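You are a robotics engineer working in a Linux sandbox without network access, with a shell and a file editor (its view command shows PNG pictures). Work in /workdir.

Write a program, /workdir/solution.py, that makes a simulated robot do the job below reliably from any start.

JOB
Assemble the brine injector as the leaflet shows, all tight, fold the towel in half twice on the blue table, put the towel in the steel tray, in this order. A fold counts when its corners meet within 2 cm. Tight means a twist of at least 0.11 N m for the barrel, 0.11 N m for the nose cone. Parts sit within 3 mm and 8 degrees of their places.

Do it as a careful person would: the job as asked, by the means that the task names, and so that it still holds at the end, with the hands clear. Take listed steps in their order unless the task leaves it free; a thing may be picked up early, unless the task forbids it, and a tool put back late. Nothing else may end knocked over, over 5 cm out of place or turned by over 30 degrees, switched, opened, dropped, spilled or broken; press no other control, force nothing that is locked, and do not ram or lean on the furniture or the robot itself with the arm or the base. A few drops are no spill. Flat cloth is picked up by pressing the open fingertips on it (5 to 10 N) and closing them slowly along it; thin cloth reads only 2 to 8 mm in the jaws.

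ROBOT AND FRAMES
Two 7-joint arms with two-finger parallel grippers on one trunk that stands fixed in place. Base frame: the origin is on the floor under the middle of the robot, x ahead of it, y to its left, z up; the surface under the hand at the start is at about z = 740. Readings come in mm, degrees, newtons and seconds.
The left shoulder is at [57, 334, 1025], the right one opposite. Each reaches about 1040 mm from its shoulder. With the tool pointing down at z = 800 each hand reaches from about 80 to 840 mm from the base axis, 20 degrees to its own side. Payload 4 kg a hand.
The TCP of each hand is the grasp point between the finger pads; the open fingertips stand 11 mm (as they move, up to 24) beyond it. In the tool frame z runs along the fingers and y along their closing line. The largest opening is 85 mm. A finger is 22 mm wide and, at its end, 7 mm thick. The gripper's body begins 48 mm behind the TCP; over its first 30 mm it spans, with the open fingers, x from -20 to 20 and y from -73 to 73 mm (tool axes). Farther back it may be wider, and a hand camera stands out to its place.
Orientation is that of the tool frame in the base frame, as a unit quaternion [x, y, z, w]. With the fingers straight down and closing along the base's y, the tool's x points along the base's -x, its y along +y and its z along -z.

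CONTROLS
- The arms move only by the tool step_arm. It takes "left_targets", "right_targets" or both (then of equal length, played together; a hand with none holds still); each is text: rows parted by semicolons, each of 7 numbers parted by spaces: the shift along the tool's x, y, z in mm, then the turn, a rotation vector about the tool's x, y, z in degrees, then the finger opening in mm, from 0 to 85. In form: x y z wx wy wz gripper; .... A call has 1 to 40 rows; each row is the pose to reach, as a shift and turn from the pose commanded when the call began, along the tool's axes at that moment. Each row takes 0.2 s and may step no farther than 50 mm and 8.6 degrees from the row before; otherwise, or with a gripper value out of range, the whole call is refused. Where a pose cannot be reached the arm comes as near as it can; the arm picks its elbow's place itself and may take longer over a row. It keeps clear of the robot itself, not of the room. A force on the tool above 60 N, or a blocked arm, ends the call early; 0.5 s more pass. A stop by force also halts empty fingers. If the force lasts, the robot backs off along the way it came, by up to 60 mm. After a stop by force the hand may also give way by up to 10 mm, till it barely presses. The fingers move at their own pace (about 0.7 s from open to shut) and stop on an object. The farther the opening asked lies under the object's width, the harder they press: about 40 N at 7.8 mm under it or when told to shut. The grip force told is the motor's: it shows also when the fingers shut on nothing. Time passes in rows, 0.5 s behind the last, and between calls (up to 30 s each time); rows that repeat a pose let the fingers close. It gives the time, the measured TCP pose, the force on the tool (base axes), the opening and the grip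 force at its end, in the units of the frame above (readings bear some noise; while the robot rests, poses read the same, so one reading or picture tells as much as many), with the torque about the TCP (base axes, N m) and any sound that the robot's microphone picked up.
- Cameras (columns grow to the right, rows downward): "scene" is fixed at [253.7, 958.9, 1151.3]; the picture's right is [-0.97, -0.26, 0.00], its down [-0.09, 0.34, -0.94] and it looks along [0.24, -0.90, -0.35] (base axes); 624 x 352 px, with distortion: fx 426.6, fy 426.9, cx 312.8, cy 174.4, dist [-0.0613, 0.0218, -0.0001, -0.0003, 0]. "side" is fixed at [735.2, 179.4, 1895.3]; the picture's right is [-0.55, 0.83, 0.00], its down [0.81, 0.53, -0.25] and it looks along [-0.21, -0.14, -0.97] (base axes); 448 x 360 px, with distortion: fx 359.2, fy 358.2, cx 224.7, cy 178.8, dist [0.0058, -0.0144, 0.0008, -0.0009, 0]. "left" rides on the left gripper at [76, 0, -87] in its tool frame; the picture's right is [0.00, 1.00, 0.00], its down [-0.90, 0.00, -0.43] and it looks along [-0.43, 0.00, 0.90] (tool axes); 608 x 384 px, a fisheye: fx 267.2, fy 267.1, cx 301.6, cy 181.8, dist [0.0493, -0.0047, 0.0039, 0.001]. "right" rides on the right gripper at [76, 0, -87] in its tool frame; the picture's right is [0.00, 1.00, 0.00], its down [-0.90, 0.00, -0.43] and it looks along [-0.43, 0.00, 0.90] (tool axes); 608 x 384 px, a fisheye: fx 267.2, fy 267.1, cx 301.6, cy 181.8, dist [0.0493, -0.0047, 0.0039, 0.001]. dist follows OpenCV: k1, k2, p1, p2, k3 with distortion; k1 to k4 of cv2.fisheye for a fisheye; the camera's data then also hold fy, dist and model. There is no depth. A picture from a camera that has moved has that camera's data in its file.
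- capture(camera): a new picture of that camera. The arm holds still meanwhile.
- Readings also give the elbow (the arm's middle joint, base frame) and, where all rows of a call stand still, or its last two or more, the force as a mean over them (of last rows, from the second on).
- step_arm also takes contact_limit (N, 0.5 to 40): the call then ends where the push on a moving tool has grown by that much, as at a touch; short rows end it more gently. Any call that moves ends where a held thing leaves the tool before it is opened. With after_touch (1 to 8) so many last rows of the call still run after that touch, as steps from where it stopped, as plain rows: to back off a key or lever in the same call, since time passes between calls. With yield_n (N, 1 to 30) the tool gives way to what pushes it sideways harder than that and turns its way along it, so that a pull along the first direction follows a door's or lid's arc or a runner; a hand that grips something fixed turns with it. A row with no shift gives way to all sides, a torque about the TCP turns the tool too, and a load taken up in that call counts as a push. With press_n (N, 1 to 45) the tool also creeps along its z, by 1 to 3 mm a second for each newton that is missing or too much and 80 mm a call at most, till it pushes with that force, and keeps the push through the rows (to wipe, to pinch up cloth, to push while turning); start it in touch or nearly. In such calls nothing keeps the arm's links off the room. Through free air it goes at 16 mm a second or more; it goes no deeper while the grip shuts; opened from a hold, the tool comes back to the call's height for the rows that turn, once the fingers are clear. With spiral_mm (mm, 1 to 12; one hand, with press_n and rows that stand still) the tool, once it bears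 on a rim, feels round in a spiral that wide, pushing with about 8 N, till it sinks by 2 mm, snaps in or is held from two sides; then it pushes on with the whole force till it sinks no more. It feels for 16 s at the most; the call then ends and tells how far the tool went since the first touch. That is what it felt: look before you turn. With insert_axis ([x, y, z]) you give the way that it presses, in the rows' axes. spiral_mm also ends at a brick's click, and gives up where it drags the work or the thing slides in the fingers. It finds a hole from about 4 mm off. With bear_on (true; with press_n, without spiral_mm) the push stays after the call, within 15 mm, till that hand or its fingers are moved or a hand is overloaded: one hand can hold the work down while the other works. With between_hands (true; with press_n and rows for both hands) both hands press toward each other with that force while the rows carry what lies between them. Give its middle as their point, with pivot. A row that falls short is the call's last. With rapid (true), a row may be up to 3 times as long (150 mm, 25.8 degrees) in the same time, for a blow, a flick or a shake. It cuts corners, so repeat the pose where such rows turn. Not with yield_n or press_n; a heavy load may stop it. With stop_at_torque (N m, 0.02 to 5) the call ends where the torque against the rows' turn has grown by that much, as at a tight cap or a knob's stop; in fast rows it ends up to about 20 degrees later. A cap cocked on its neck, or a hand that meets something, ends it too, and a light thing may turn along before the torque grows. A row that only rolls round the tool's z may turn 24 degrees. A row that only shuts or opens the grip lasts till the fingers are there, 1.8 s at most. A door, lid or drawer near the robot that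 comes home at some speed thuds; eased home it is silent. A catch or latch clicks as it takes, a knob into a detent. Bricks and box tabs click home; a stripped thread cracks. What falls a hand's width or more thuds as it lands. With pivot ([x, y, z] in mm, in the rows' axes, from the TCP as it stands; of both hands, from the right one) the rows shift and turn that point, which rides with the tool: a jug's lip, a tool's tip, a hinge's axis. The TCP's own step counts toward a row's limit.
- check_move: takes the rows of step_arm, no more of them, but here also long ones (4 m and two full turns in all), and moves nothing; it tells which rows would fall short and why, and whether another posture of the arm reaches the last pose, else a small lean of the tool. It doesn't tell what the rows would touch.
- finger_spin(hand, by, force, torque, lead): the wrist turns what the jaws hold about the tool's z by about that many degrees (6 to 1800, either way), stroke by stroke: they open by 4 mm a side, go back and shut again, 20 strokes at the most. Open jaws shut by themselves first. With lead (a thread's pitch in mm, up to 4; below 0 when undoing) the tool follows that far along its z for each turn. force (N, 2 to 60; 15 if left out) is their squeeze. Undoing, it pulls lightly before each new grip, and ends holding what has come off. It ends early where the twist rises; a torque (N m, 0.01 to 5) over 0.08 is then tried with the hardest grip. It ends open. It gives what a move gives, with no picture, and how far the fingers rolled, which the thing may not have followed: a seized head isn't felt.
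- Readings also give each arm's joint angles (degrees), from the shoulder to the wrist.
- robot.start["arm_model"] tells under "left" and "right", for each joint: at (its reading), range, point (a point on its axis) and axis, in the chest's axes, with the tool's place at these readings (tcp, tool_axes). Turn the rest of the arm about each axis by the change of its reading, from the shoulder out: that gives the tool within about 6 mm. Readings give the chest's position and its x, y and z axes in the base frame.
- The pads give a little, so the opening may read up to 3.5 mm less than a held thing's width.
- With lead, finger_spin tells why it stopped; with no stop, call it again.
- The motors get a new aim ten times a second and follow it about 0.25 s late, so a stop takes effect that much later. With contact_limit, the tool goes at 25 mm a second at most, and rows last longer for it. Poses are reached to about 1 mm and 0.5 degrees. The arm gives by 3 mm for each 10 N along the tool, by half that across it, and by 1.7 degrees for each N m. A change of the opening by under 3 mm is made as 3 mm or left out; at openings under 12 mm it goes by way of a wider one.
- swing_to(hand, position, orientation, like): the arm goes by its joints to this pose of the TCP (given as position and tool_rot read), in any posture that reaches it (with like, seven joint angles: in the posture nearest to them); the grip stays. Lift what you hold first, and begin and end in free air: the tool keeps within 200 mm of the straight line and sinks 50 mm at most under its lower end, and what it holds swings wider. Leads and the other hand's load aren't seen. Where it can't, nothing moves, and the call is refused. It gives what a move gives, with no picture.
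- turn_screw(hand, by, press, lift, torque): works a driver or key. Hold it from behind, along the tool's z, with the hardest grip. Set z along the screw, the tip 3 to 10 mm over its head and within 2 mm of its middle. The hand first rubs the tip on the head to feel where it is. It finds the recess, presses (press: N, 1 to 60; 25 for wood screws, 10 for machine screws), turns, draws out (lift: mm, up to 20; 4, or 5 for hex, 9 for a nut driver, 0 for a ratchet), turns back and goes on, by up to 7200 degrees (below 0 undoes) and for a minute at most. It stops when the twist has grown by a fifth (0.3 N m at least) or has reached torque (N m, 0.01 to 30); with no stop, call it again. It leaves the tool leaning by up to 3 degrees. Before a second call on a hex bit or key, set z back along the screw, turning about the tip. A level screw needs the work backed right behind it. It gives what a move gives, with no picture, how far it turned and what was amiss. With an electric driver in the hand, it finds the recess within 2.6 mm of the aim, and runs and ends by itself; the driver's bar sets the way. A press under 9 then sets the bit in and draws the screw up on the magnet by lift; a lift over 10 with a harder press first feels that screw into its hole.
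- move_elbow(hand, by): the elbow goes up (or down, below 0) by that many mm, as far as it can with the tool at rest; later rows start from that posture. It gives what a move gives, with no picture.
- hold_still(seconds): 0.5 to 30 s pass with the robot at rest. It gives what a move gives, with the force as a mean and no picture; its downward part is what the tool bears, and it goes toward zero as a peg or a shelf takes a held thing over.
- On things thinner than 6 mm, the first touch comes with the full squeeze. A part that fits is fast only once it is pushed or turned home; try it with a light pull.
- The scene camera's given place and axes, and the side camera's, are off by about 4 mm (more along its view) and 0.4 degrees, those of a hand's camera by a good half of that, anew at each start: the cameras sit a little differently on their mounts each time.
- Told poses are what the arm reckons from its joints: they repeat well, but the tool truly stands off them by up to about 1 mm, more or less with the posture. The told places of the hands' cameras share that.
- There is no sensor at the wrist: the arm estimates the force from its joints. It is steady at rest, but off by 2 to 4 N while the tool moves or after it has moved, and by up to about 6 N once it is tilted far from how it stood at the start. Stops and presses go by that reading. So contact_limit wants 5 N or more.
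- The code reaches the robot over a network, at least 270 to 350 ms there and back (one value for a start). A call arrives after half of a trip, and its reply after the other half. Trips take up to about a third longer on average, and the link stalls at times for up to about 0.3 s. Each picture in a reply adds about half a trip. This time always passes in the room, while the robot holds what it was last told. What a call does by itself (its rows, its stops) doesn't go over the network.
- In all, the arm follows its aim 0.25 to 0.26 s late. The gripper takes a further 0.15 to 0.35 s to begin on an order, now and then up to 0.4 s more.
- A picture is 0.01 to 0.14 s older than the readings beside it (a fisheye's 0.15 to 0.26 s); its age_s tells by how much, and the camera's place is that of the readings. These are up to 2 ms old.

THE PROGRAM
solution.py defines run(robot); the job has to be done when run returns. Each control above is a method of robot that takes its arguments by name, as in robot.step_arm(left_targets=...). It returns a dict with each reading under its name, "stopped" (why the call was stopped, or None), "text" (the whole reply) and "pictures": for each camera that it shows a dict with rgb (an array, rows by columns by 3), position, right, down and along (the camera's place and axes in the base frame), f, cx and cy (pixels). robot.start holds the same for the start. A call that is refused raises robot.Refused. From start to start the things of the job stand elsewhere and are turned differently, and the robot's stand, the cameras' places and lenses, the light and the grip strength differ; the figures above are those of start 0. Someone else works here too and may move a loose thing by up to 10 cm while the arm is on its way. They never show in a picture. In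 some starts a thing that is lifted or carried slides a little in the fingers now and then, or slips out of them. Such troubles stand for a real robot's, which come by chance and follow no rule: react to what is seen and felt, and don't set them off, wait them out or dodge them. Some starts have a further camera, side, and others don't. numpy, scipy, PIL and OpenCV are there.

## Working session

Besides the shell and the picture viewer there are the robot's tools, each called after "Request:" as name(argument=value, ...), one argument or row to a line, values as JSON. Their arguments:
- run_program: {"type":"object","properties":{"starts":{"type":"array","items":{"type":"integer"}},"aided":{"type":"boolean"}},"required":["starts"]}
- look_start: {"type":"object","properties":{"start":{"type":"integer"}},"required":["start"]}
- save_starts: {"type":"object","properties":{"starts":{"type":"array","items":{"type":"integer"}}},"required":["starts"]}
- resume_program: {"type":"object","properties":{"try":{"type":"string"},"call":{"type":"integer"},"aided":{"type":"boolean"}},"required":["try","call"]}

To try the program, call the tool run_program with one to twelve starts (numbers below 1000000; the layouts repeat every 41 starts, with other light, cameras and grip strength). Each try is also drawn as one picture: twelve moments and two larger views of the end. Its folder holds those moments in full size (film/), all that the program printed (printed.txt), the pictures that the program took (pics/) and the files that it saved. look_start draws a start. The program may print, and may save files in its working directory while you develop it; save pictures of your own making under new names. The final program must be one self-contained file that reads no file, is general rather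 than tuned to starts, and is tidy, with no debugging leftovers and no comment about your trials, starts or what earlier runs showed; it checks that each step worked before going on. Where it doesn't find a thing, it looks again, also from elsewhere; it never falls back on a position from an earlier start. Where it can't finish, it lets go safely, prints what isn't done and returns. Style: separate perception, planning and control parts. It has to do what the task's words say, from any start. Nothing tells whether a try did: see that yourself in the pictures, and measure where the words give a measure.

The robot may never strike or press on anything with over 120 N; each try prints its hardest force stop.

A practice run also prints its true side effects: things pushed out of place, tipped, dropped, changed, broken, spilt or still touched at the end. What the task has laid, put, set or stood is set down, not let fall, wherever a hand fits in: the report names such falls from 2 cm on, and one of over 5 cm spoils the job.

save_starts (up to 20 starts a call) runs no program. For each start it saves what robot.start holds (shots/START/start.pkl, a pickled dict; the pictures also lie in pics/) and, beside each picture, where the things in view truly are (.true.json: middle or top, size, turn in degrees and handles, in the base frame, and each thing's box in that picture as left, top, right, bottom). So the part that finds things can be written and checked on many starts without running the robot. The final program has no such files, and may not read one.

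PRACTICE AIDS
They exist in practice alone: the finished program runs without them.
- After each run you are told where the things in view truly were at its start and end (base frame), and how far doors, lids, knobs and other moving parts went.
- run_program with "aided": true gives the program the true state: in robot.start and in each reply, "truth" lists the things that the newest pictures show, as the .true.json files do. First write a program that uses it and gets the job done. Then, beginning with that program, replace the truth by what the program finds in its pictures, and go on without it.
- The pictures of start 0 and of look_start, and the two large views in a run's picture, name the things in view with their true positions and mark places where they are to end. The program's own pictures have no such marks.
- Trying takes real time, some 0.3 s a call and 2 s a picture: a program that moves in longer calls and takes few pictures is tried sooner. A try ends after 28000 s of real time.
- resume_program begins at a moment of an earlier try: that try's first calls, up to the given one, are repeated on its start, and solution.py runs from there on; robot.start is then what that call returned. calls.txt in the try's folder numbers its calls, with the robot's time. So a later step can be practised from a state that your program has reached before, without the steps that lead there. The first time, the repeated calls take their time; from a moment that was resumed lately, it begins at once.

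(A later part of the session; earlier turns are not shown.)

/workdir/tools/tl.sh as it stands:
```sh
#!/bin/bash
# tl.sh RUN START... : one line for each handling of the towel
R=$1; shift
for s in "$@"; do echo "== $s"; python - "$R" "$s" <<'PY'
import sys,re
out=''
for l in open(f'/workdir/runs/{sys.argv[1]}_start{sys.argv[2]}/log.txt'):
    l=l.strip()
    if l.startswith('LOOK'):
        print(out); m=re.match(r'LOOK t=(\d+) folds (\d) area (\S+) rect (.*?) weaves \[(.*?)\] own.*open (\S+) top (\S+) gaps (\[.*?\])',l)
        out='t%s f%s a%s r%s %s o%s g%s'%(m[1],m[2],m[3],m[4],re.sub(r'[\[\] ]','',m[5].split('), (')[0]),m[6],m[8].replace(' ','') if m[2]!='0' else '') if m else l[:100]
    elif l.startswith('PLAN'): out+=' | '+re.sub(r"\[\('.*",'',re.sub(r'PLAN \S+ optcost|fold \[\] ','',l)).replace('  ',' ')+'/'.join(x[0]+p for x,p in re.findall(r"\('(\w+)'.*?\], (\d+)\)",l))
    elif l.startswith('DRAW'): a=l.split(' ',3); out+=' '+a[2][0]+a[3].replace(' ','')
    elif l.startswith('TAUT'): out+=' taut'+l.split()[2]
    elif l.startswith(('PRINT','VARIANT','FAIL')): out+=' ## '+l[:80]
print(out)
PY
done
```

```bash
cd /workdir; tools/tl.sh 015 2 22 32 40 7 38 18 23 81 | cut -c1-250
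```

```text
== 2
 ## VARIANT (42, 24, 80)
t28 f0 a0.30 r215 174 0.63  o0.27 g |  38.3 span -177 drop 309 lean 30 front 74 way 0 r0/l0 T[2.9,2.3] T[2.9,2.3] taut318 T[2.9,2.3] T[2.9,2.3]
t80 f0 a0.43 r193 117 0.31 (14,6,4,0.1,0.0,0.7,0.1) o0.41 g |  43.6 span -224 drop 309 lean 30 front 53 way 0 r0/l0 T[10.4,2.0] T[10.0,2.0] taut229 T[10.0,2.0] T[10.0,2.0]
t130 f0 a0.80 r298 283 0.93 (32,6,7,0.0,0.0,0.7,0.6 o0.79 g |  25.8 span 245 drop 236 lean 0 front -9 way 0 r0/l0 T[2.3,2.3] T[2.3,2.3] T[2.9,2.3]
t174 f0 a0.53 r304 183 1.00 (21,3,7,1.0,0.0,0.1,0.4) o0.51 g |  21.2 span 245 drop 308 lean 55 front 3 way 90 r14/l14 T[2.3,2.9] T[2.3,2.9] T[2.3,2.9]
t228 f0 a0.54 r290 240 0.64 (10,5,3,0.0,0.5,0.0,0.3 o0.54 g |  46.8 span 0 drop 403 lean 0 front -99 way -90 l0 T[2.9] T[2.9] T[2.9]
t272 f0 a0.60 r335 194 0.38 (10,5,4,0.0,0.1,0.0,0.3 o0.55 g |  45.4 span 0 drop 403 lean 0 front 104 way 90 r0 T[2.9] T[2.9] T[2.9]
t321 f0 a0.62 r292 273 0.42 (8,3,3,0.4,0.0,0.0,0.4 o0.64 g |  46.1 span 0 drop 403 lean 0 front -83 way -90 l0 T[2.9] T[2.9] T[2.9]
t376 f0 a0.50 r289 184 0.40 (21,6,7,0.5,0.1,0.4,0.2) o0.51 g |  41.7 span 174 drop 252 lean 30 front -147 way 90 l14/r26 T[2.3,3.2] T[2.3,3.2] T[2.3,3.2]
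t455 f0 a0.47 r237 177 0.45 (15,5,4,0.1,0.2,0.1,0.4) o0.44 g |  37.2 span -225 drop 309 lean 55 front 107 way 90 l26/r26 ## PRINT time up
== 22
 ## VARIANT (42, 0, 80)
t32 f0 a0.31 r208 175 0.66  o0.29 g |  26.7 span -179 drop 309 lean 0 front 73 way 0 r0/l0 T[2.2,2.2] T[2.2,2.2] taut319 T[2.2,2.2] T[2.2,2.2]
t84 f0 a0.44 r131 86 0.24 (17,6,5,0.8,0.0,0.8,0.1) o0.42 g |  30.7 span -222 drop 309 lean 0 front 53 way 0 r0/l0 F[5.5,0.0]
t125 f0 a0.45 r183 92 0.30 (20,6,5,0.8,0.0,0.8,0.1) o0.44 g |  32.7 span -209 drop 309 lean 0 front 54 way 0 r0/l0 T[10.0,1.9] T[10.0,1.9] taut245 T[3.3,1.9] T[3.3,1.9]
t173 f0 a0.88 r308 296 1.00 (45,7,7,0.1,0.5,0.7,0.8) o0.87 g |  24.3 span 225 drop 264 lean 0 front 96 way 0 r0/l0 T[1.9,2.2] T[1.9,2.2] T[1.9,2.2]
t217 f0 a0.90 r331 270 0.83 (41,8,7,0.0,0.9,0.8,0.3) o0.87 g |  16.7 span 210 drop 313 lean 55 front 91 way 90 r14/l26 F[1.9,0.0]
t255 f0 a0.93 r340 271 0.88 (50,8,7,0.4,0.9,1.0,0.3) o0.89 g |  16.2 span 302 drop 247 lean 30 front -179 way 180 l14/r0 T[2.2,2.2] T[2.2,2.2] T[2.2,2.2]
t298 f0 a0.96 r353 277 0.88 (50,8,7,1.0,0.6,0.1,1.0) o0.92 g |  11.5 span 302 drop 247 lean 0 front 0 way 0 r0/l0 T[2.2,2.2] T[2.2,2.2] T[2.2,2.2]
t336 f0 a0.98 r358 275 0.91 (53,8,7,0.9,1.0,1.0,0.7) o0.93 g |  19.0 span 245 drop 308 lean 55 front 89 way 90 r26/l26 T[2.2,1.9] T[2.2,1.9] T[2.2,1.9]
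t387 f0 a1.04 r358 296 1.00 (56,8,7,1.0,0.9,0.4,1.0) o1.0 g |  -11.3 fold [290. 175.] span 253 drop 155 lean 0 front 91 way 60 r14/l14 T[2.2,2.2] T[2.2,2.2] T[2.2,2.2]
t427 f1 a0.53 r300 183 0.99 (21,3,7,0.9,0.0,0.2,0.4) o0.51 g[8,12,288,290,294,295] |  17.6 span 245 drop 308 lean 55 front 57 way 90 r26/l26 T[3.3,2.2] T[3.0,2.2] T[2.2,2.2]
t475 f0 a0.72 r296 280 0.60 (12,2,7,0.2,0.0,0.2,0.3 o0.69 g |  22.2 span 245 drop 308 lean 30 front 98 way 90 r26/l26 ## PRINT time up
== 32
 ## VARIANT (42, 40, 60)
t28 f0 a0.31 r212 177 0.58 (3,2,2,0.1,0.0,0.0,0.1) o0.29 g |  30.9 span -172 drop 309 lean 0 front 43 way 0 r14/l0 T[4.8,2.4] T[4.4,2.4] taut283 T[4.4,2.4] T[4.8,2.4]
t83 f0 a0.48 r227 224 0.41 (19,6,6,0.1,0.1,0.4,0.3) o0.45 g |  29.7 span -148 drop 309 lean 0 front 64 way 0 r26/l0 T[2.8,2.0] T[2.8,2.0] taut148 T[2.8,2.0] T[2.8,2.0]
t145 f0 a0.65 r313 209 0.81 (21,7,4,0.6,0.0,0.8,0.0 o0.61 g |  18.7 span 263 drop 252 lean 30 front 100 way 90 r26/l26 T[2.8,2.4] T[2.8,2.4] T[2.4,2.4]
t197 f0 a0.94 r350 273 0.84 (50,8,7,1.0,0.8,1.0,0.4) o0.87 g |  9.7 span 302 drop 247 lean 30 front -89 way 180 l14/r26 T[2.4,10.0] T[2.4,2.8] T[2.4,2.8]
t241 f0 a0.99 r361 292 0.87 (52,8,7,0.2,0.9,0.2,1.0) o0.93 g |  12.8 span 302 drop 247 lean 0 front -2 way 0 r0/l0 T[2.8,2.4] T[2.8,2.4] T[2.8,2.4]
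t291 f0 a0.94 r358 270 1.00 (48,8,6,0.4,0.6,1.0,0.0) o0.89 g |  18.3 span 302 drop 247 lean 30 front -179 way 180 l0/r0 T[2.4,2.4] T[2.4,2.4] T[2.4,2.4]
t330 f0 a0.99 r359 285 1.00 (48,8,6,0.4,0.8,0.1,0.0) o0.93 g |  34.7 span 302 drop 247 lean 0 front -1 way 0 r0/l0 T[2.4,2.4] T[2.4,2.4] T[2.8,2.4]
t373 f0 a0.84 r359 242 1.00 (40,8,5,0.6,0.1,1.0,0.0) o0.79 g |  28.5 span 302 drop 247 lean 30 front -179 way 180 l0/r0 T[2.8,2.4] T[2.8,2.4] T[2.8,2.4]
t422 f0 a0.96 r360 281 0.89 (47,8,7,0.4,0.6,0.3,0.1) o0.89 g |  45.4 span -270 drop 309 lean 30 front -56 way 0 r0/l0 F[2.4,0.0]
t457 f0 a0.95 r358 280 0.88 (46,8,6,0.2,0.8,0.4,0.0) o0.89 g |  46.9 span 302 drop 211 lean 30 front -3 way 0 r0/l0 ## PRINT time up
== 40
 ## VARIANT (50, 24, 60)
t28 f0 a0.30 r202 171 0.63 (1,1,1,0.2,0.0,0.2,0.0) o0.28 g |  26.4 span -135 drop 309 lean 0 front 91 way 0 r26/l0 T[4.8,2.4] T[4.8,2.4] taut221 T[4.8,2.4] T[4.8,2.4]
t86 f0 a0.57 r233 217 0.47 (18,6,6,0.8,0.0,0.8,0.0) o0.54 g |  31.1 span -215 drop 309 lean 0 front 77 way 0 r0/l0 T[9.2,1.2] F[7.2,0.8]
t151 f0 a0.22 r122 108 0.42  o0.27 g |  41.8 span -153 drop 309 lean 0 front 13 way 0 r14/l0 T[2.4,3.6] T[2.4,3.1] taut129 T[2.4,3.1] T[2.4,3.1]
t214 f0 a0.39 r194 180 0.49 (3,2,2,0.4,0.0,0.3,0.0) o0.36 g |  32.5 span -172 drop 309 lean 0 front 59 way 0 r14/l0 T[3.1,1.9] T[3.1,1.9] taut179 T[3.1,1.9] T[3.1,1.9]
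t279 f0 a0.51 r247 210 0.75 (14,3,6,0.9,0.0,0.1,0.2) o0.48 g |  21.6 span 210 drop 305 lean 30 front 90 way 90 r14/l26 T[2.9,4.3] T[2.9,4.3] T[2.9,4.3]
t336 f0 a0.97 r352 289 0.92 (54,8,7,0.6,0.9,0.1,1.0) o0.94 g |  13.6 span 302 drop 239 lean 0 front 2 way 0 r0/l0 T[3.6,2.4] T[3.6,2.4] T[3.6,2.4]
t382 f0 a0.95 r356 277 0.89 (52,8,7,0.9,0.6,1.0,0.4) o0.91 g |  14.7 span 302 drop 239 lean 30 front -178 way 180 l0/r0 T[9.2,2.9] T[9.2,2.9] T[9.2,2.9]
t421 f0 a1.00 r354 290 1.00 (56,8,7,1.0,0.6,0.6,1.0) o0.96 g |  -12.3 fold [290. 175.] span 253 drop 155 lean 0 front 89 way 60 r0/l14 T[2.4,2.9] T[2.4,2.9] T[2.4,2.9]
t460 f1 a0.54 r302 183 1.00 (21,3,7,1.0,0.0,0.2,0.3) o0.51 g[5,9,289,293,294,298] |  4.2 fold [175. 145.] span 138 drop 110 lean 0 front -32 way 0 r14/l14 ## PRINT time up
== 7
 ## VARIANT (50, 0, 60)
t32 f0 a0.33 r206 177 0.73  o0.31 g |  43.6 span -169 drop 309 lean 0 front -129 way 0 r26/l0 T[2.2,5.9] T[2.2,4.8] taut262 T[2.2,4.4] T[2.2,4.4]
t116 f0 a0.53 r266 201 0.41 (20,5,6,0.6,0.1,0.3,0.0) o0.5 g |  29.1 span -193 drop 309 lean 30 front 50 way 0 r0/l0 F[3.0,0.0]
t161 f0 a0.54 r268 206 0.50 (24,5,6,0.8,0.1,0.7,0.1) o0.52 g |  29.3 span -197 drop 309 lean 0 front 55 way 0 r0/l0 F[2.2,0.0]
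t201 f0 a0.56 r271 212 0.50 (17,5,5,0.6,0.1,0.7,0.0 o0.53 g |  30.2 span -204 drop 309 lean 0 front 62 way 0 r0/l0 F[2.2,0.0]
t237 f0 a0.56 r269 217 0.52 (18,5,6,0.8,0.0,0.7,0.2 o0.54 g |  25.5 span 210 drop 305 lean 0 front -114 way 0 r26/l14 T[2.2,7.8] T[2.2,8.1] T[2.2,8.1]
t309 f0 a0.99 r353 295 0.93 (54,8,7,0.0,0.5,1.0,0.8) o0.94 g |  7.3 fold [290. 175.] span 253 drop 155 lean 0 front 1 way 0 r0/l0 T[3.7,2.2] T[3.7,2.2] T[3.7,2.2]
t349 f1 a0.55 r309 185 0.97 (21,3,7,0.1,0.1,0.4,0.0) o0.52 g[16,36,274,285,295,306] |  0.1 fold [175. 145.] span 138 drop 110 lean 0 front 93 way 90 l14/r26 T[3.7,4.4] T[3.7,4.4] T[3.3,4.1]
t401 f2 a0.29 r191 167 0.92 (9,3,3,0.0,0.0,0.1,0.4) o0.27 g[8,19,24,26,27,35] |  43.8 span -144 drop 309 lean 30 front 27 way 0 r26/l0 F[8.9,0.7]
t428 f0 a0.28 r189 158 0.89 (9,3,3,0.0,0.0,0.4,0.0) o0.27 g |  50.2 span -129 drop 309 lean 0 front -68 way 0 r26/l0 T[1.9,4.1] T[1.9,4.1] taut122 T[1.9,3.7] ## PRINT time up
== 38
 ## VARIANT (42, 24, 80)
t27 f0 a0.34 r212 179 0.73 (2,1,2,0.2,0.0,0.1,0.0) o0.32 g |  28.2 span -182 drop 309 lean 30 front 49 way 0 r14/l0 T[3.6,2.4] T[3.6,2.4] taut264 T[3.6,2.4] T[3.6,2.4]
t73 f0 a0.42 r213 101 0.32 (12,6,3,0.4,0.0,0.8,0.1) o0.4 g |  26.2 span -176 drop 309 lean 30 front 66 way 0 r0/l14 T[4.4,1.6] T[4.4,1.6] taut226 T[4.4,1.6] T[4.4,1.6]
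t127 f0 a0.71 r297 276 0.72 (29,7,7,0.6,0.2,0.8,0.1) o0.67 g |  22.3 span 245 drop 272 lean 30 front -149 way 180 l14/r0 F[0.0,9.6]
t165 f0 a0.72 r294 285 0.70 (32,7,7,0.6,0.4,0.8,0.0) o0.68 g |  22.4 span 245 drop 272 lean 30 front -148 way 180 l14/r0 T[2.0,3.2] T[1.6,3.2] T[1.6,3.2]
t215 f0 a0.88 r305 296 0.99 (48,7,7,0.2,1.0,0.8,0.8) o0.83 g |  6.6 span 245 drop 308 lean 0 front -3 way 0 r0/l0 T[2.4,2.4] T[2.4,2.4] T[2.4,2.4]
t260 f0 a0.97 r356 299 0.89 (49,8,7,1.0,0.4,0.7,1.0) o0.92 g |  12.1 span 302 drop 247 lean 30 front 91 way 90 r14/l14 T[2.4,2.0] T[2.4,2.0] T[2.0,2.0]
t318 f0 a1.04 r358 300 1.00 (56,8,7,0.0,1.0,1.0,1.0) o0.98 g |  -13.0 fold [290. 175.] span 253 drop 155 lean 0 front 1 way 60 r0/l0 T[10.4,10.0] T[2.8,10.4] T[2.8,10.4]
t357 f1 a0.54 r305 182 0.99 (21,3,7,0.0,0.0,0.2,0.4) o0.51 g[13,20,268,278,288,298] |  18.5 span 245 drop 272 lean 30 front 60 way 90 r14/l14 T[8.0,3.2] T[8.0,2.8] T[8.0,2.8]
t413 f0 a0.34 r310 116 0.99 (7,1,7,0.1,0.0,0.0,0.2) o0.31 g |  24.5 span 245 drop 308 lean 30 front -88 way 0 r0/l0 T[2.8,2.4] T[2.4,2.4] T[2.4,2.4]
t457 f0 a0.55 r298 176 0.71 (19,3,7,0.0,0.8,0.2,0.4 o0.52 g |  26.4 span -225 drop 309 lean 30 front -56 way 0 r0/l0 ## PRINT time up
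== 18
 ## VARIANT (50, 40, 80)
t27 f0 a0.26 r157 157 0.51  o0.24 g |  34.9 span -149 drop 309 lean 30 front 51 way 0 r0/l14 T[4.4,3.0] T[4.1,3.0] taut270 T[4.1,3.0] T[4.1,3.0]
t82 f0 a0.40 r268 216 0.40 (13,5,5,0.2,0.1,0.3,0.0) o0.38 g |  27.5 span -164 drop 309 lean 30 front -44 way 0 r0/l0 F[0.0,8.1]
t120 f0 a0.40 r291 181 0.41 (12,4,6,0.0,0.1,0.3,0.1 o0.39 g |  30.7 span -162 drop 309 lean 30 front -47 way 0 r0/l0 T[1.9,3.3] T[1.9,3.3] taut240 T[1.9,3.0] T[1.9,3.3]
t171 f0 a0.58 r301 215 0.54 (14,4,5,0.8,0.0,0.6,0.0 o0.55 g |  25.2 span -216 drop 309 lean 30 front -24 way 90 r26/l14 T[2.2,2.2] T[2.2,2.2] taut211 T[2.2,2.2] T[2.2,2.2]
t263 f0 a0.27 r186 127 0.64 (1,1,1,0.0,0.0,0.0,0.0) o0.28 g |  53.8 span 0 drop 403 lean 55 front -89 way -90 r0
t281 f0 a0.27 r214 126 0.64 (1,1,1,0.0,0.0,0.0,0.0) o0.28 g |  52.5 span 0 drop 403 lean 55 front -55 way -90 r0 T[8.9] T[4.1] T[3.7]
t332 f0 a0.49 r343 149 0.38 (15,6,4,0.2,0.1,0.0,0.0) o0.5 g |  49.0 span 186 drop 279 lean 30 front -155 way 180 l14/r0 T[10.4,3.0] T[10.0,3.0] T[10.4,3.3]
t373 f0 a0.42 r192 191 0.51 (15,5,4,0.0,0.5,0.1,0.4) o0.38 g |  21.5 span -258 drop 309 lean 30 front -24 way 0 r0/l0 T[3.3,2.2] T[3.3,2.2] taut318 T[3.3,2.2] T[3.0,2.2]
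t424 f0 a0.49 r106 95 0.21 (19,6,5,0.8,0.0,0.4,0.0) o0.46 g |  32.5 span -223 drop 309 lean 30 front -61 way 0 r0/l0 T[1.9,1.9] T[1.9,1.9] taut213 T[1.9,1.9] T[1.9,1.9] ## PRINT time up
== 23
 ## VARIANT (42, 24, 60)
t31 f0 a0.31 r190 171 0.62 (1,1,1,0.0,0.2,0.2,0.0) o0.29 g |  46.2 span 0 drop 403 lean 0 front 125 way 90 r0 T[2.0] T[2.4] T[2.4]
t83 f0 a0.51 r307 210 0.56 (11,6,3,0.1,0.0,0.1,0.0 o0.54 g |  35.2 span -220 drop 309 lean 30 front 20 way 0 r0/l0 T[2.0,2.9] T[2.0,2.9] taut213 T[2.0,2.9] T[2.0,2.9]
t143 f0 a0.97 r342 297 0.93 (53,8,7,1.0,0.5,0.9,0.8) o0.95 g |  12.4 span 302 drop 247 lean 30 front 88 way 90 r14/l0 T[3.3,2.4] T[3.3,2.4] T[3.3,2.4]
t191 f0 a0.96 r354 273 0.88 (49,8,7,0.6,0.5,0.2,1.0) o0.94 g |  5.0 fold [290. 175.] span 253 drop 155 lean 0 front -178 way 180 l0/r0 T[2.4,2.4] T[2.4,2.4] T[2.4,2.4]
t228 f1 a0.52 r296 182 0.98 (21,3,7,0.1,0.4,0.3,0.2) o0.51 g[16,28,282,288,295,300] |  14.3 span 245 drop 308 lean 0 front 3 way 0 r0/l0 T[2.4,2.4] T[2.4,2.4] T[2.4,2.4]
t268 f0 a1.02 r357 295 0.97 (56,8,7,0.0,1.0,1.0,0.9) o1.0 g |  -15.0 fold [290. 175.] span 253 drop 155 lean 0 front 180 way 180 l0/r0 T[2.4,2.4] T[2.4,2.4] T[2.4,2.4]
t302 f1 a0.52 r300 180 0.82 (20,3,7,0.0,0.9,0.3,0.4) o0.5 g[7,10,290,295,296,301] |  0.0 fold [175. 145.] span 138 drop 110 lean 0 front 89 way 90 r0/l14 T[4.4,6.4] T[4.4,6.4] T[4.8,6.4]
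t340 f2 a0.28 r189 157 0.97 (9,3,3,0.0,0.5,0.4,0.1) o0.27 g[11,11,17,20,21,21] |  48.0 span -177 drop 309 lean 0 front -21 way 0 r0/l0 F[0.0,2.9]
t408 f0 a0.27 r191 153 0.95 (5,3,3,0.0,0.2,0.2,0.0) o0.26 g |  52.2 span 0 drop 403 lean 55 front 82 way 90 r14 F[0.0]
t436 f0 a0.27 r192 153 0.95 (5,3,3,0.0,0.2,0.2,0.0) o0.26 g |  51.6 span 0 drop 403 lean 0 front 74 way 90 r0 F[0.0]
t462 f0 a0.27 r192 153 0.95 (5,3,3,0.0,0.2,0.2,0.0) o0.26 g |  52.5 span 0 drop 403 lean 0 front -19 way 90 r0 ## PRINT time up
== 81
 ## VARIANT (50, 24, 60)
t27 f0 a0.30 r201 108 0.56 (1,1,1,0.2,0.0,0.2,0.0) o0.28 g |  26.9 span -135 drop 309 lean 0 front 92 way 0 r26/l0 T[3.6,2.9] T[3.6,2.9] taut219 T[3.6,2.9] T[3.6,2.9]
t89 f0 a0.55 r262 230 0.58 (11,6,3,0.4,0.0,0.8,0.0 o0.53 g |  31.8 span -243 drop 309 lean 0 front -50 way 0 r14/l0 F[0.0,3.6]
t126 f0 a0.57 r274 238 0.66 (17,5,7,0.9,0.0,0.6,0.3) o0.55 g |  20.7 span 245 drop 301 lean 0 front 43 way 0 r0/l0 T[2.3,2.3] T[2.3,2.3] T[2.3,2.3]
t185 f0 a0.91 r313 296 0.98 (47,7,7,0.8,0.6,0.9,0.9) o0.87 g |  19.3 span 245 drop 301 lean 0 front -4 way 0 r0/l0 T[2.9,2.9] T[2.9,2.9] T[2.9,2.9]
t232 f0 a0.89 r309 296 1.00 (49,7,7,1.0,0.2,0.9,0.9) o0.85 g |  23.5 span 263 drop 245 lean 30 front 87 way 90 r14/l14 T[3.6,2.0] T[2.9,2.0] T[2.9,2.0]
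t277 f0 a0.83 r321 270 0.91 (37,7,6,0.9,0.0,0.1,0.9) o0.79 g |  27.8 span 263 drop 245 lean 30 front -86 way 180 l14/r14 T[2.9,2.9] T[2.9,2.9] T[2.9,2.9]
t322 f0 a0.91 r318 291 1.00 (45,7,7,1.0,0.4,0.0,0.9) o0.86 g |  28.3 span 245 drop 301 lean 0 front 89 way 0 r0/l0 T[2.9,2.3] T[2.9,2.3] T[2.9,2.3]
t368 f0 a0.96 r329 293 0.90 (49,7,7,1.0,0.0,0.9,0.7) o0.91 g |  32.0 span -232 drop 309 lean 0 front -2 way 0 r0/l0 F[0.0,2.3]
t406 f0 a0.97 r347 293 0.97 (55,8,7,0.4,0.9,1.0,0.8) o0.94 g |  12.1 fold [290. 175.] span 253 drop 155 lean 0 front -5 way 0 r0/l0 T[10.8,2.3] T[10.8,2.3] T[10.8,2.3]
t440 f1 a0.53 r305 180 1.00 (21,3,7,0.6,0.0,0.4,0.1) o0.51 g[15,20,276,292,292,307] |  2.6 fold [175. 145.] span 138 drop 110 lean 0 front -93 way -90 l26/r0 T[9.5,4.0] T[9.5,4.0] T[9.5,4.0] ## PRINT time up
```

```bash
cd /workdir; which gcc g++ cc clang rustc go tcc as ld make; pip list 2>/dev/null | head -50; nproc; lscpu | grep -i "model name\|flags" | cut -c1-600
```

```text
2which: no gcc in (/usr/local/sbin:/usr/local/bin:/usr/sbin:/usr/bin:/sbin:/bin)
which: no g++ in (/usr/local/sbin:/usr/local/bin:/usr/sbin:/usr/bin:/sbin:/bin)
which: no cc in (/usr/local/sbin:/usr/local/bin:/usr/sbin:/usr/bin:/sbin:/bin)
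which: no clang in (/usr/local/sbin:/usr/local/bin:/usr/sbin:/usr/bin:/sbin:/bin)
which: no rustc in (/usr/local/sbin:/usr/local/bin:/usr/sbin:/usr/bin:/sbin:/bin)
which: no go in (/usr/local/sbin:/usr/local/bin:/usr/sbin:/usr/bin:/sbin:/bin)
which: no tcc in (/usr/local/sbin:/usr/local/bin:/usr/sbin:/usr/bin:/sbin:/bin)
which: no as in (/usr/local/sbin:/usr/local/bin:/usr/sbin:/usr/bin:/sbin:/bin)
which: no ld in (/usr/local/sbin:/usr/local/bin:/usr/sbin:/usr/bin:/sbin:/bin)
which: no make in (/usr/local/sbin:/usr/local/bin:/usr/sbin:/usr/bin:/sbin:/bin)
bash: lscpu: command not found
```

```bash
cd /workdir; rm -f tmp/a.png; S=330 C=5 H=215 python tmp/tv5.py 15:22:3,4,5,6,7,8 15:32:3,4,5,6 15:81:3,4,5,6,7
```

```text
(no output)
```

View /workdir/tmp/a.png

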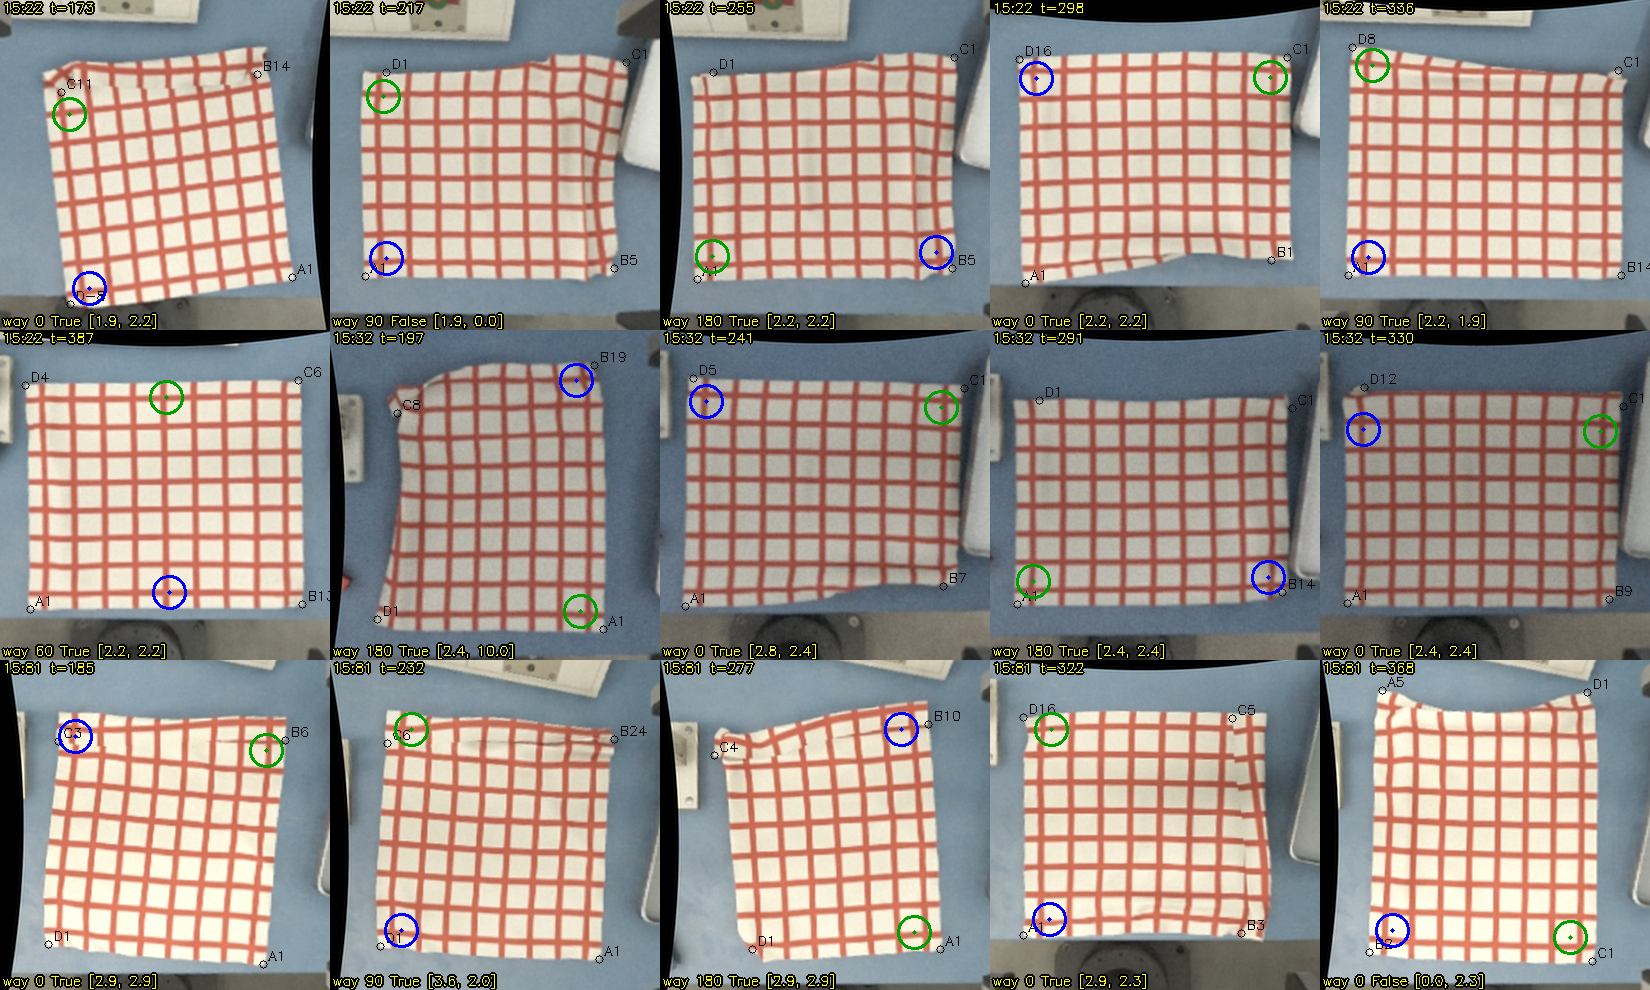

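```bash
cd /workdir; ls runs | grep -E "^01[345]" | tr '\n' ' '; python tmp/ce.py $(for d in runs/014_start* runs/015_start*; do b=$(basename $d); echo "${b:1:2}:${b#*start}"; done) 2>&1 | grep -A3 "fold [0-9]" | grep -v "^--" | cut -c1-150
```

```text
013_start12 013_start16 013_start17 013_start19 013_start2 013_start20 013_start28 013_start31 013_start4 013_start5 013_start7 013_start8 014_start11 014_start12 014_start16 014_start19 014_start2 014_start22 014_start28 014_start31 014_start4 014_start5 014_start7 014_start8 015_start14 015_start18 015_start2 015_start22 015_start23 015_start26 015_start32 015_start38 015_start39 015_start40 015_start7 015_start81 14:11 fold 350. 145. span 312.0 front 1.0 way 0.0 [('r', 0), ('l', 0)]
   before (-147 -178   8) (-144  173  15) ( 137 -146   4) ( 137  162   1)
   hang   ( -14 -178  36) (  -3  172  35) (  10 -164  32) (   7  169  36)
   after  (  -8 -176   9) (   0  168  21) (   0 -163   1) (   9  171  22)
14:12 fold 290. 175. span 245.0 front 0.0 way 0.0 [('r', 0), ('l', 0)]
   before (-176 -148   4) (-150  108   1) ( 116 -143   9) ( 117  147  12)
   hang   ( -21 -137  36) (  -1  121  52) (  11 -137  33) (  11  153  29)
   after  (  -9 -138   5) (  15  117   3) (  -5 -137   3) (   0  158   4)
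14:12 fold 175. 145. span 130.0 front 89.0 way 60.0 [('r', 0), ('l', 14)]
   before (-148   78   3) (-149   82   5) ( 106   62   3) ( 147   79   4)
   hang   (   0    0  30) ( -22    6  34) (  15  -17  74) (   8   10  49)
   after  ( -22    0   3) ( -21    1   6) (  40   -6   1) (   2    5   1)
14:16 fold 350. 145. span 312.0 front -1.0 way 0.0 [('r', 0), ('l', 0)]
   before (-144 -177   8) (-144  173   5) ( 146 -170   1) ( 138  177   9)
   after  (-136 -178   8) (-139  171   4) ( 139 -174   1) ( 136  180   7)
14:16 fold 290. 175. span 253.0 front -89.0 way -90.0 [('r', 0), ('l', 0)]
   before (-172 -136   4) (-176  140   7) ( 177 -139   8) ( 178  136   1)
   after  (-138 -155   4) (-172  125   7) ( 174 -124   7) ( 137  155   1)
14:16 fold 290. 175. span 253.0 front 83.0 way 90.0 [('r', 0), ('l', 0)]
   before (-176 -146   1) (-178  142  -9) ( 170 -134   8) ( 141  100   1)
   hang   (  -1 -142  30) (  -3  147  31) (   3 -142  30) (   0  136  41)
   after  (  -6 -144   1) (  -7  147   6) (   2 -144   1) (  11  142   1)
14:16 fold 175. 145. span 138.0 front -0.0 way -30.0 [('r', 0), ('l', 14)]
   before (-145  -91   6) (-140  -72   1) ( 146  -90   1) ( 146  -81   1)
   hang   (  -7  -12  32) (  -5   11  29) (   4  -10  42) (   8   11  26)
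   after  (  -6   -9   6) (  -6   11   3) (  17  -16   6) (  -4   14   1)
14:2 fold 290. 175. span 253.0 front 4.0 way 0.0 [('r', 0), ('l', 0)]
   before (-153 -138   1) (-178  150   1) (  70 -114  19) (  57  112   2)
   hang   (   0 -145  38) ( -21  135  30) (  22 -121  50) (   0  131  33)
   after  ( -16 -157   1) ( -22  131   1) (  49  -99   2) ( -11  124   1)
14:2 fold 175. 145. span 138.0 front -91.0 way -90.0 [('l', 14), ('r', 0)]
   before (-146  -87   1) (-139  -75   1) ( 142  -76   1) (  83  -12   2)
   hang   (  -9  -20  42) (  10   -7  37) (   8    0  31) (  -9   29  29)
   after  (   0  -13  15) (   0   -6  11) (  15   -6  13) ( -14   26  13)
14:22 fold 290. 175. span 253.0 front 2.0 way 0.0 [('r', 0), ('l', 0)]
   before (-172 -148   1) (-174  148   1) (  87 -143   2) (  64  135   3)
   hang   (  -6 -147  35) ( -10  143  32) (  18 -139  48) (  -2  143  33)
   after  (  -2 -147   1) (  -4  148   2) (   2 -148   1) (   4  147   1)
14:22 fold 175. 145. span 138.0 front -91.0 way -90.0 [('l', 14), ('r', 0)]
   before (-146  -86   2) (-145  -78   1) ( 148  -78   1) ( 149  -74   1)
   hang   (  -1   -3  36) (   0    5  28) (   1   -5  40) (   0    4  29)
   after  (  -1   -1   2) (  -5    4   2) (   9   -7   5) (  -3    3   1)
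14:4 fold 290. 175. span 253.0 front -5.0 way 0.0 [('r', 0), ('l', 0)]
   before (-175 -146   1) (-172  146   1) ( 156 -119   1) ( 156  113   1)
   hang   ( -10 -142  33) (  -1  148  31) (   4 -141  34) (   7  134  40)
   after  (  -4 -141   2) (  -6  147  28) (   6 -142   1) (   4  136  21)
14:4 fold 175. 145. span 138.0 front -88.0 way -90.0 [('l', 14), ('r', 0)]
   before (-146  -77  28) (-135  -67  21) ( 142  -85   2) ( 143  -75   1)
   hang   ( -17   -3  29) (  -9   11  33) (  16  -10  41) (   9    2  28)
   after  (  -8   -1  13) (  -4    9  12) (  13  -10   4) (  -1    2   9)
14:5 fold 350. 145. span 312.0 front 2.0 way 30.0 [('r', 0), ('l', 26)]
   before (-142 -168   1) ( -95  116   1) (  89 -141   4) (  65  162   4)
   hang   ( -23 -165  33) (  -6  144  51) (   5 -151  45) (  24  172  49)
   after  ( -11 -180   1) (  -2  150   3) (  17 -140   1) (  -4  170   1)
14:7 fold 350. 145. span 312.0 front 2.0 way 0.0 [('r', 0), ('l', 0)]
   before (-135 -173  14) (-149  176   5) (  84 -176   8) (  87  172   3)
   hang   (  -4 -175  30) (  -4  174  30) (   5 -176  31) (   4  178  30)
   after  (  -2 -177   7) (  -3  176   6) (   2 -178   3) (   2  178   1)
14:7 fold 145. 175. span 108.0 front -90.0 way -90.0 [('l', 26), ('r', 14)]
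   before (-176  -63   6) (-178  -57   1) ( 178  -63   7) ( 179  -58   3)
   hang   (  -5   13  35) (   0   17  28) (   5  -21  36) (  -1   -9  30)
   after  (  -2   11  10) (  -5   15   4) (   9  -19   1) (   0   -7   1)
14:7 fold 350. 145. span 312.0 front 0.0 way 0.0 [('r', 0), ('l', 0)]
   before (-145 -175  15) (-150  172   4) (  85 -177   9) (  86  174   3)
   hang   (  -7 -175  30) (  -2  171  30) (   4 -176  32) (   5  180  31)
   after  (  -1 -175  11) (  -4  173   5) (   3 -177   7) (   3  179   1)
14:7 fold 145. 175. span 108.0 front -89.0 way -90.0 [('l', 26), ('r', 14)]
   before (-173  -61   5) (-178  -53   1) ( 174  -65  11) ( 176  -60   7)
   hang   (  -7   11  36) (   3   16  27) (   0  -19  38) (   4   -7  28)
   after  (  -2   11  10) (  -7   15   4) (  11  -19   1) (  -2   -6   1)
14:8 fold 290. 175. span 259.0 front 2.0 way 0.0 [('r', 0), ('l', 0)]
   before (-170 -148   1) (-176  143  10) (  96 -123  12) ( 101  104   9)
   hang   (   0 -140  35) ( -23  145  36) (   1 -143  31) (  20  137  44)
   after  (  -5 -145   3) (  -5  148   8) (   0 -146   2) (  11  144   1)
14:8 fold 175. 145. span 144.0 front -90.0 way -90.0 [('l', 14), ('r', 0)]
   before (-146  -85   8) (-142  -68   1) ( 147  -85   3) ( 148  -80   2)
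   hang   ( -19   -1  43) (   2    9  36) (   8   -2  31) (   7   -5  26)
   after  (   2    1  18) (   0    7   7) (   4   -5   1) (  -7   -3   1)
15:22 fold 290. 175. span 253.0 front 91.0 way 60.0 [('r', 14), ('l', 14)]
   before (-171 -151   6) (-168  135  13) ( 182 -151   4) ( 182  139   1)
   hang   (   0 -146  29) (  -5  143  46) (   5 -145  28) (   0  148  43)
   after  (  -8 -145   9) (   8  143  14) (  -5 -146   1) (   6  148   3)
15:23 fold 290. 175. span 253.0 front -178.0 way 180.0 [('l', 0), ('r', 0)]
   before (-161 -149   1) (-174  139   7) ( 175 -149   1) ( 176  143   1)
   hang   (  -8 -143  46) (  -6  134  29) (   4 -139  11) (  10  147  30)
   after  (  17 -148   2) (  -6  139  10) ( -10 -143   2) (   0  152   1)
15:23 fold 290. 175. span 253.0 front 180.0 way 180.0 [('l', 0), ('r', 0)]
   before (-170 -148   1) (-174  142   3) ( 177 -150   1) ( 179  144   2)
   hang   (  -1 -149  42) ( -12  144  32) (   7 -145  29) (   7  150  30)
   after  (   9 -150   3) (  -5  144   5) (   0 -145   1) (  -4  150   1)
15:23 fold 175. 145. span 138.0 front 89.0 way 90.0 [('r', 0), ('l', 14)]
   before (-142  -95   5) (-148  -95   1) ( 147  -84   1) ( 152  -75   3)
   hang   ( -21  -11  46) (   2   -6  26) (   9    4  26) (   9   13  27)
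   after  (   7  -11   6) (  -8   -5   2) (  -5    6   2) (   5   10   1)
15:38 fold 290. 175. span 253.0 front 1.0 way 60.0 [('r', 0), ('l', 0)]
   before (-174 -144   1) (-170  146   1) ( 175 -146   7) ( 181  146   1)
   hang   (  12 -146  53) ( -13  140  40) (  14 -142  34) ( -13  147  26)
   after  (   6 -151   1) (  -1  136   5) (   6 -131   1) ( -10  146   7)
15:40 fold 290. 175. span 253.0 front 89.0 way 60.0 [('r', 0), ('l', 14)]
   before (-174 -146   1) (-172  142   4) ( 180 -138   1) ( 166  148   1)
   hang   (  -9 -140  27) (   4  148  40) (  -4 -145  26) (   8  136  34)
   after  (  -9 -143   2) (   4  148   3) (  -1 -149   1) (   6  144   1)
15:7 fold 290. 175. span 253.0 front 1.0 way 0.0 [('r', 0), ('l', 0)]
   before (-169 -149   1) (-171  147   1) ( 181 -136  10) ( 181  115   3)
   hang   (  -9 -137  45) (   4  158  42) (  -2 -155  43) (   7  134  14)
   after  (   5 -139   6) (   8  155   1) (   6 -150  18) ( -20  133   1)
15:7 fold 175. 145. span 138.0 front 93.0 way 90.0 [('l', 14), ('r', 26)]
   before (-150   73  18) (-139   74   6) ( 155   55   1) ( 134   86   1)
   hang   (  -6    7  27) ( -29    1  44) (  15  -15  31) (  20    7  50)
   after  ( -13   12   1) (   3    3   4) (   0  -20   1) (  11    4   1)
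15:81 fold 290. 175. span 253.0 front -5.0 way 0.0 [('r', 0), ('l', 0)]
   before (-172 -149   0) (-154  141   3) ( 180 -130   6) ( 164  153   2)
   hang   (  -3 -151  42) (  -8  136  46) (  11 -135  28) (   0  151  47)
   after  (  -1 -153   1) (   5  138   6) ( -13 -137   1) (  10  153   5)
```

```bash
cd /workdir; rm -f tmp/a.png; S=320 C=5 H=215 python tmp/tv5.py 15:2:1,2,3,4 15:22:2 15:7:1,4 15:18:1,2,3,4,8,9 15:40:1,2,3,4 15:81:1 15:23:1 15:32:1
```

```text
Traceback (most recent call last):
  File "/workdir/tmp/tv5.py", line 13, in <module>
    for f,nips,txt,tt in (looks if n=='*' else [looks[int(i)] for i in n.split(',')]):
                                                ~~~~~^^^^^^^^
IndexError: list index out of range
```

```bash
cd /workdir; rm -f tmp/a.png; S=320 C=5 H=215 python tmp/tv5.py 15:2:1,2,3,4 15:22:2 15:7:1,4 15:18:1,2,3,4,7,8 15:40:1,2,3,4 15:81:1 15:23:1 15:32:1
```

```text
(no output)
```

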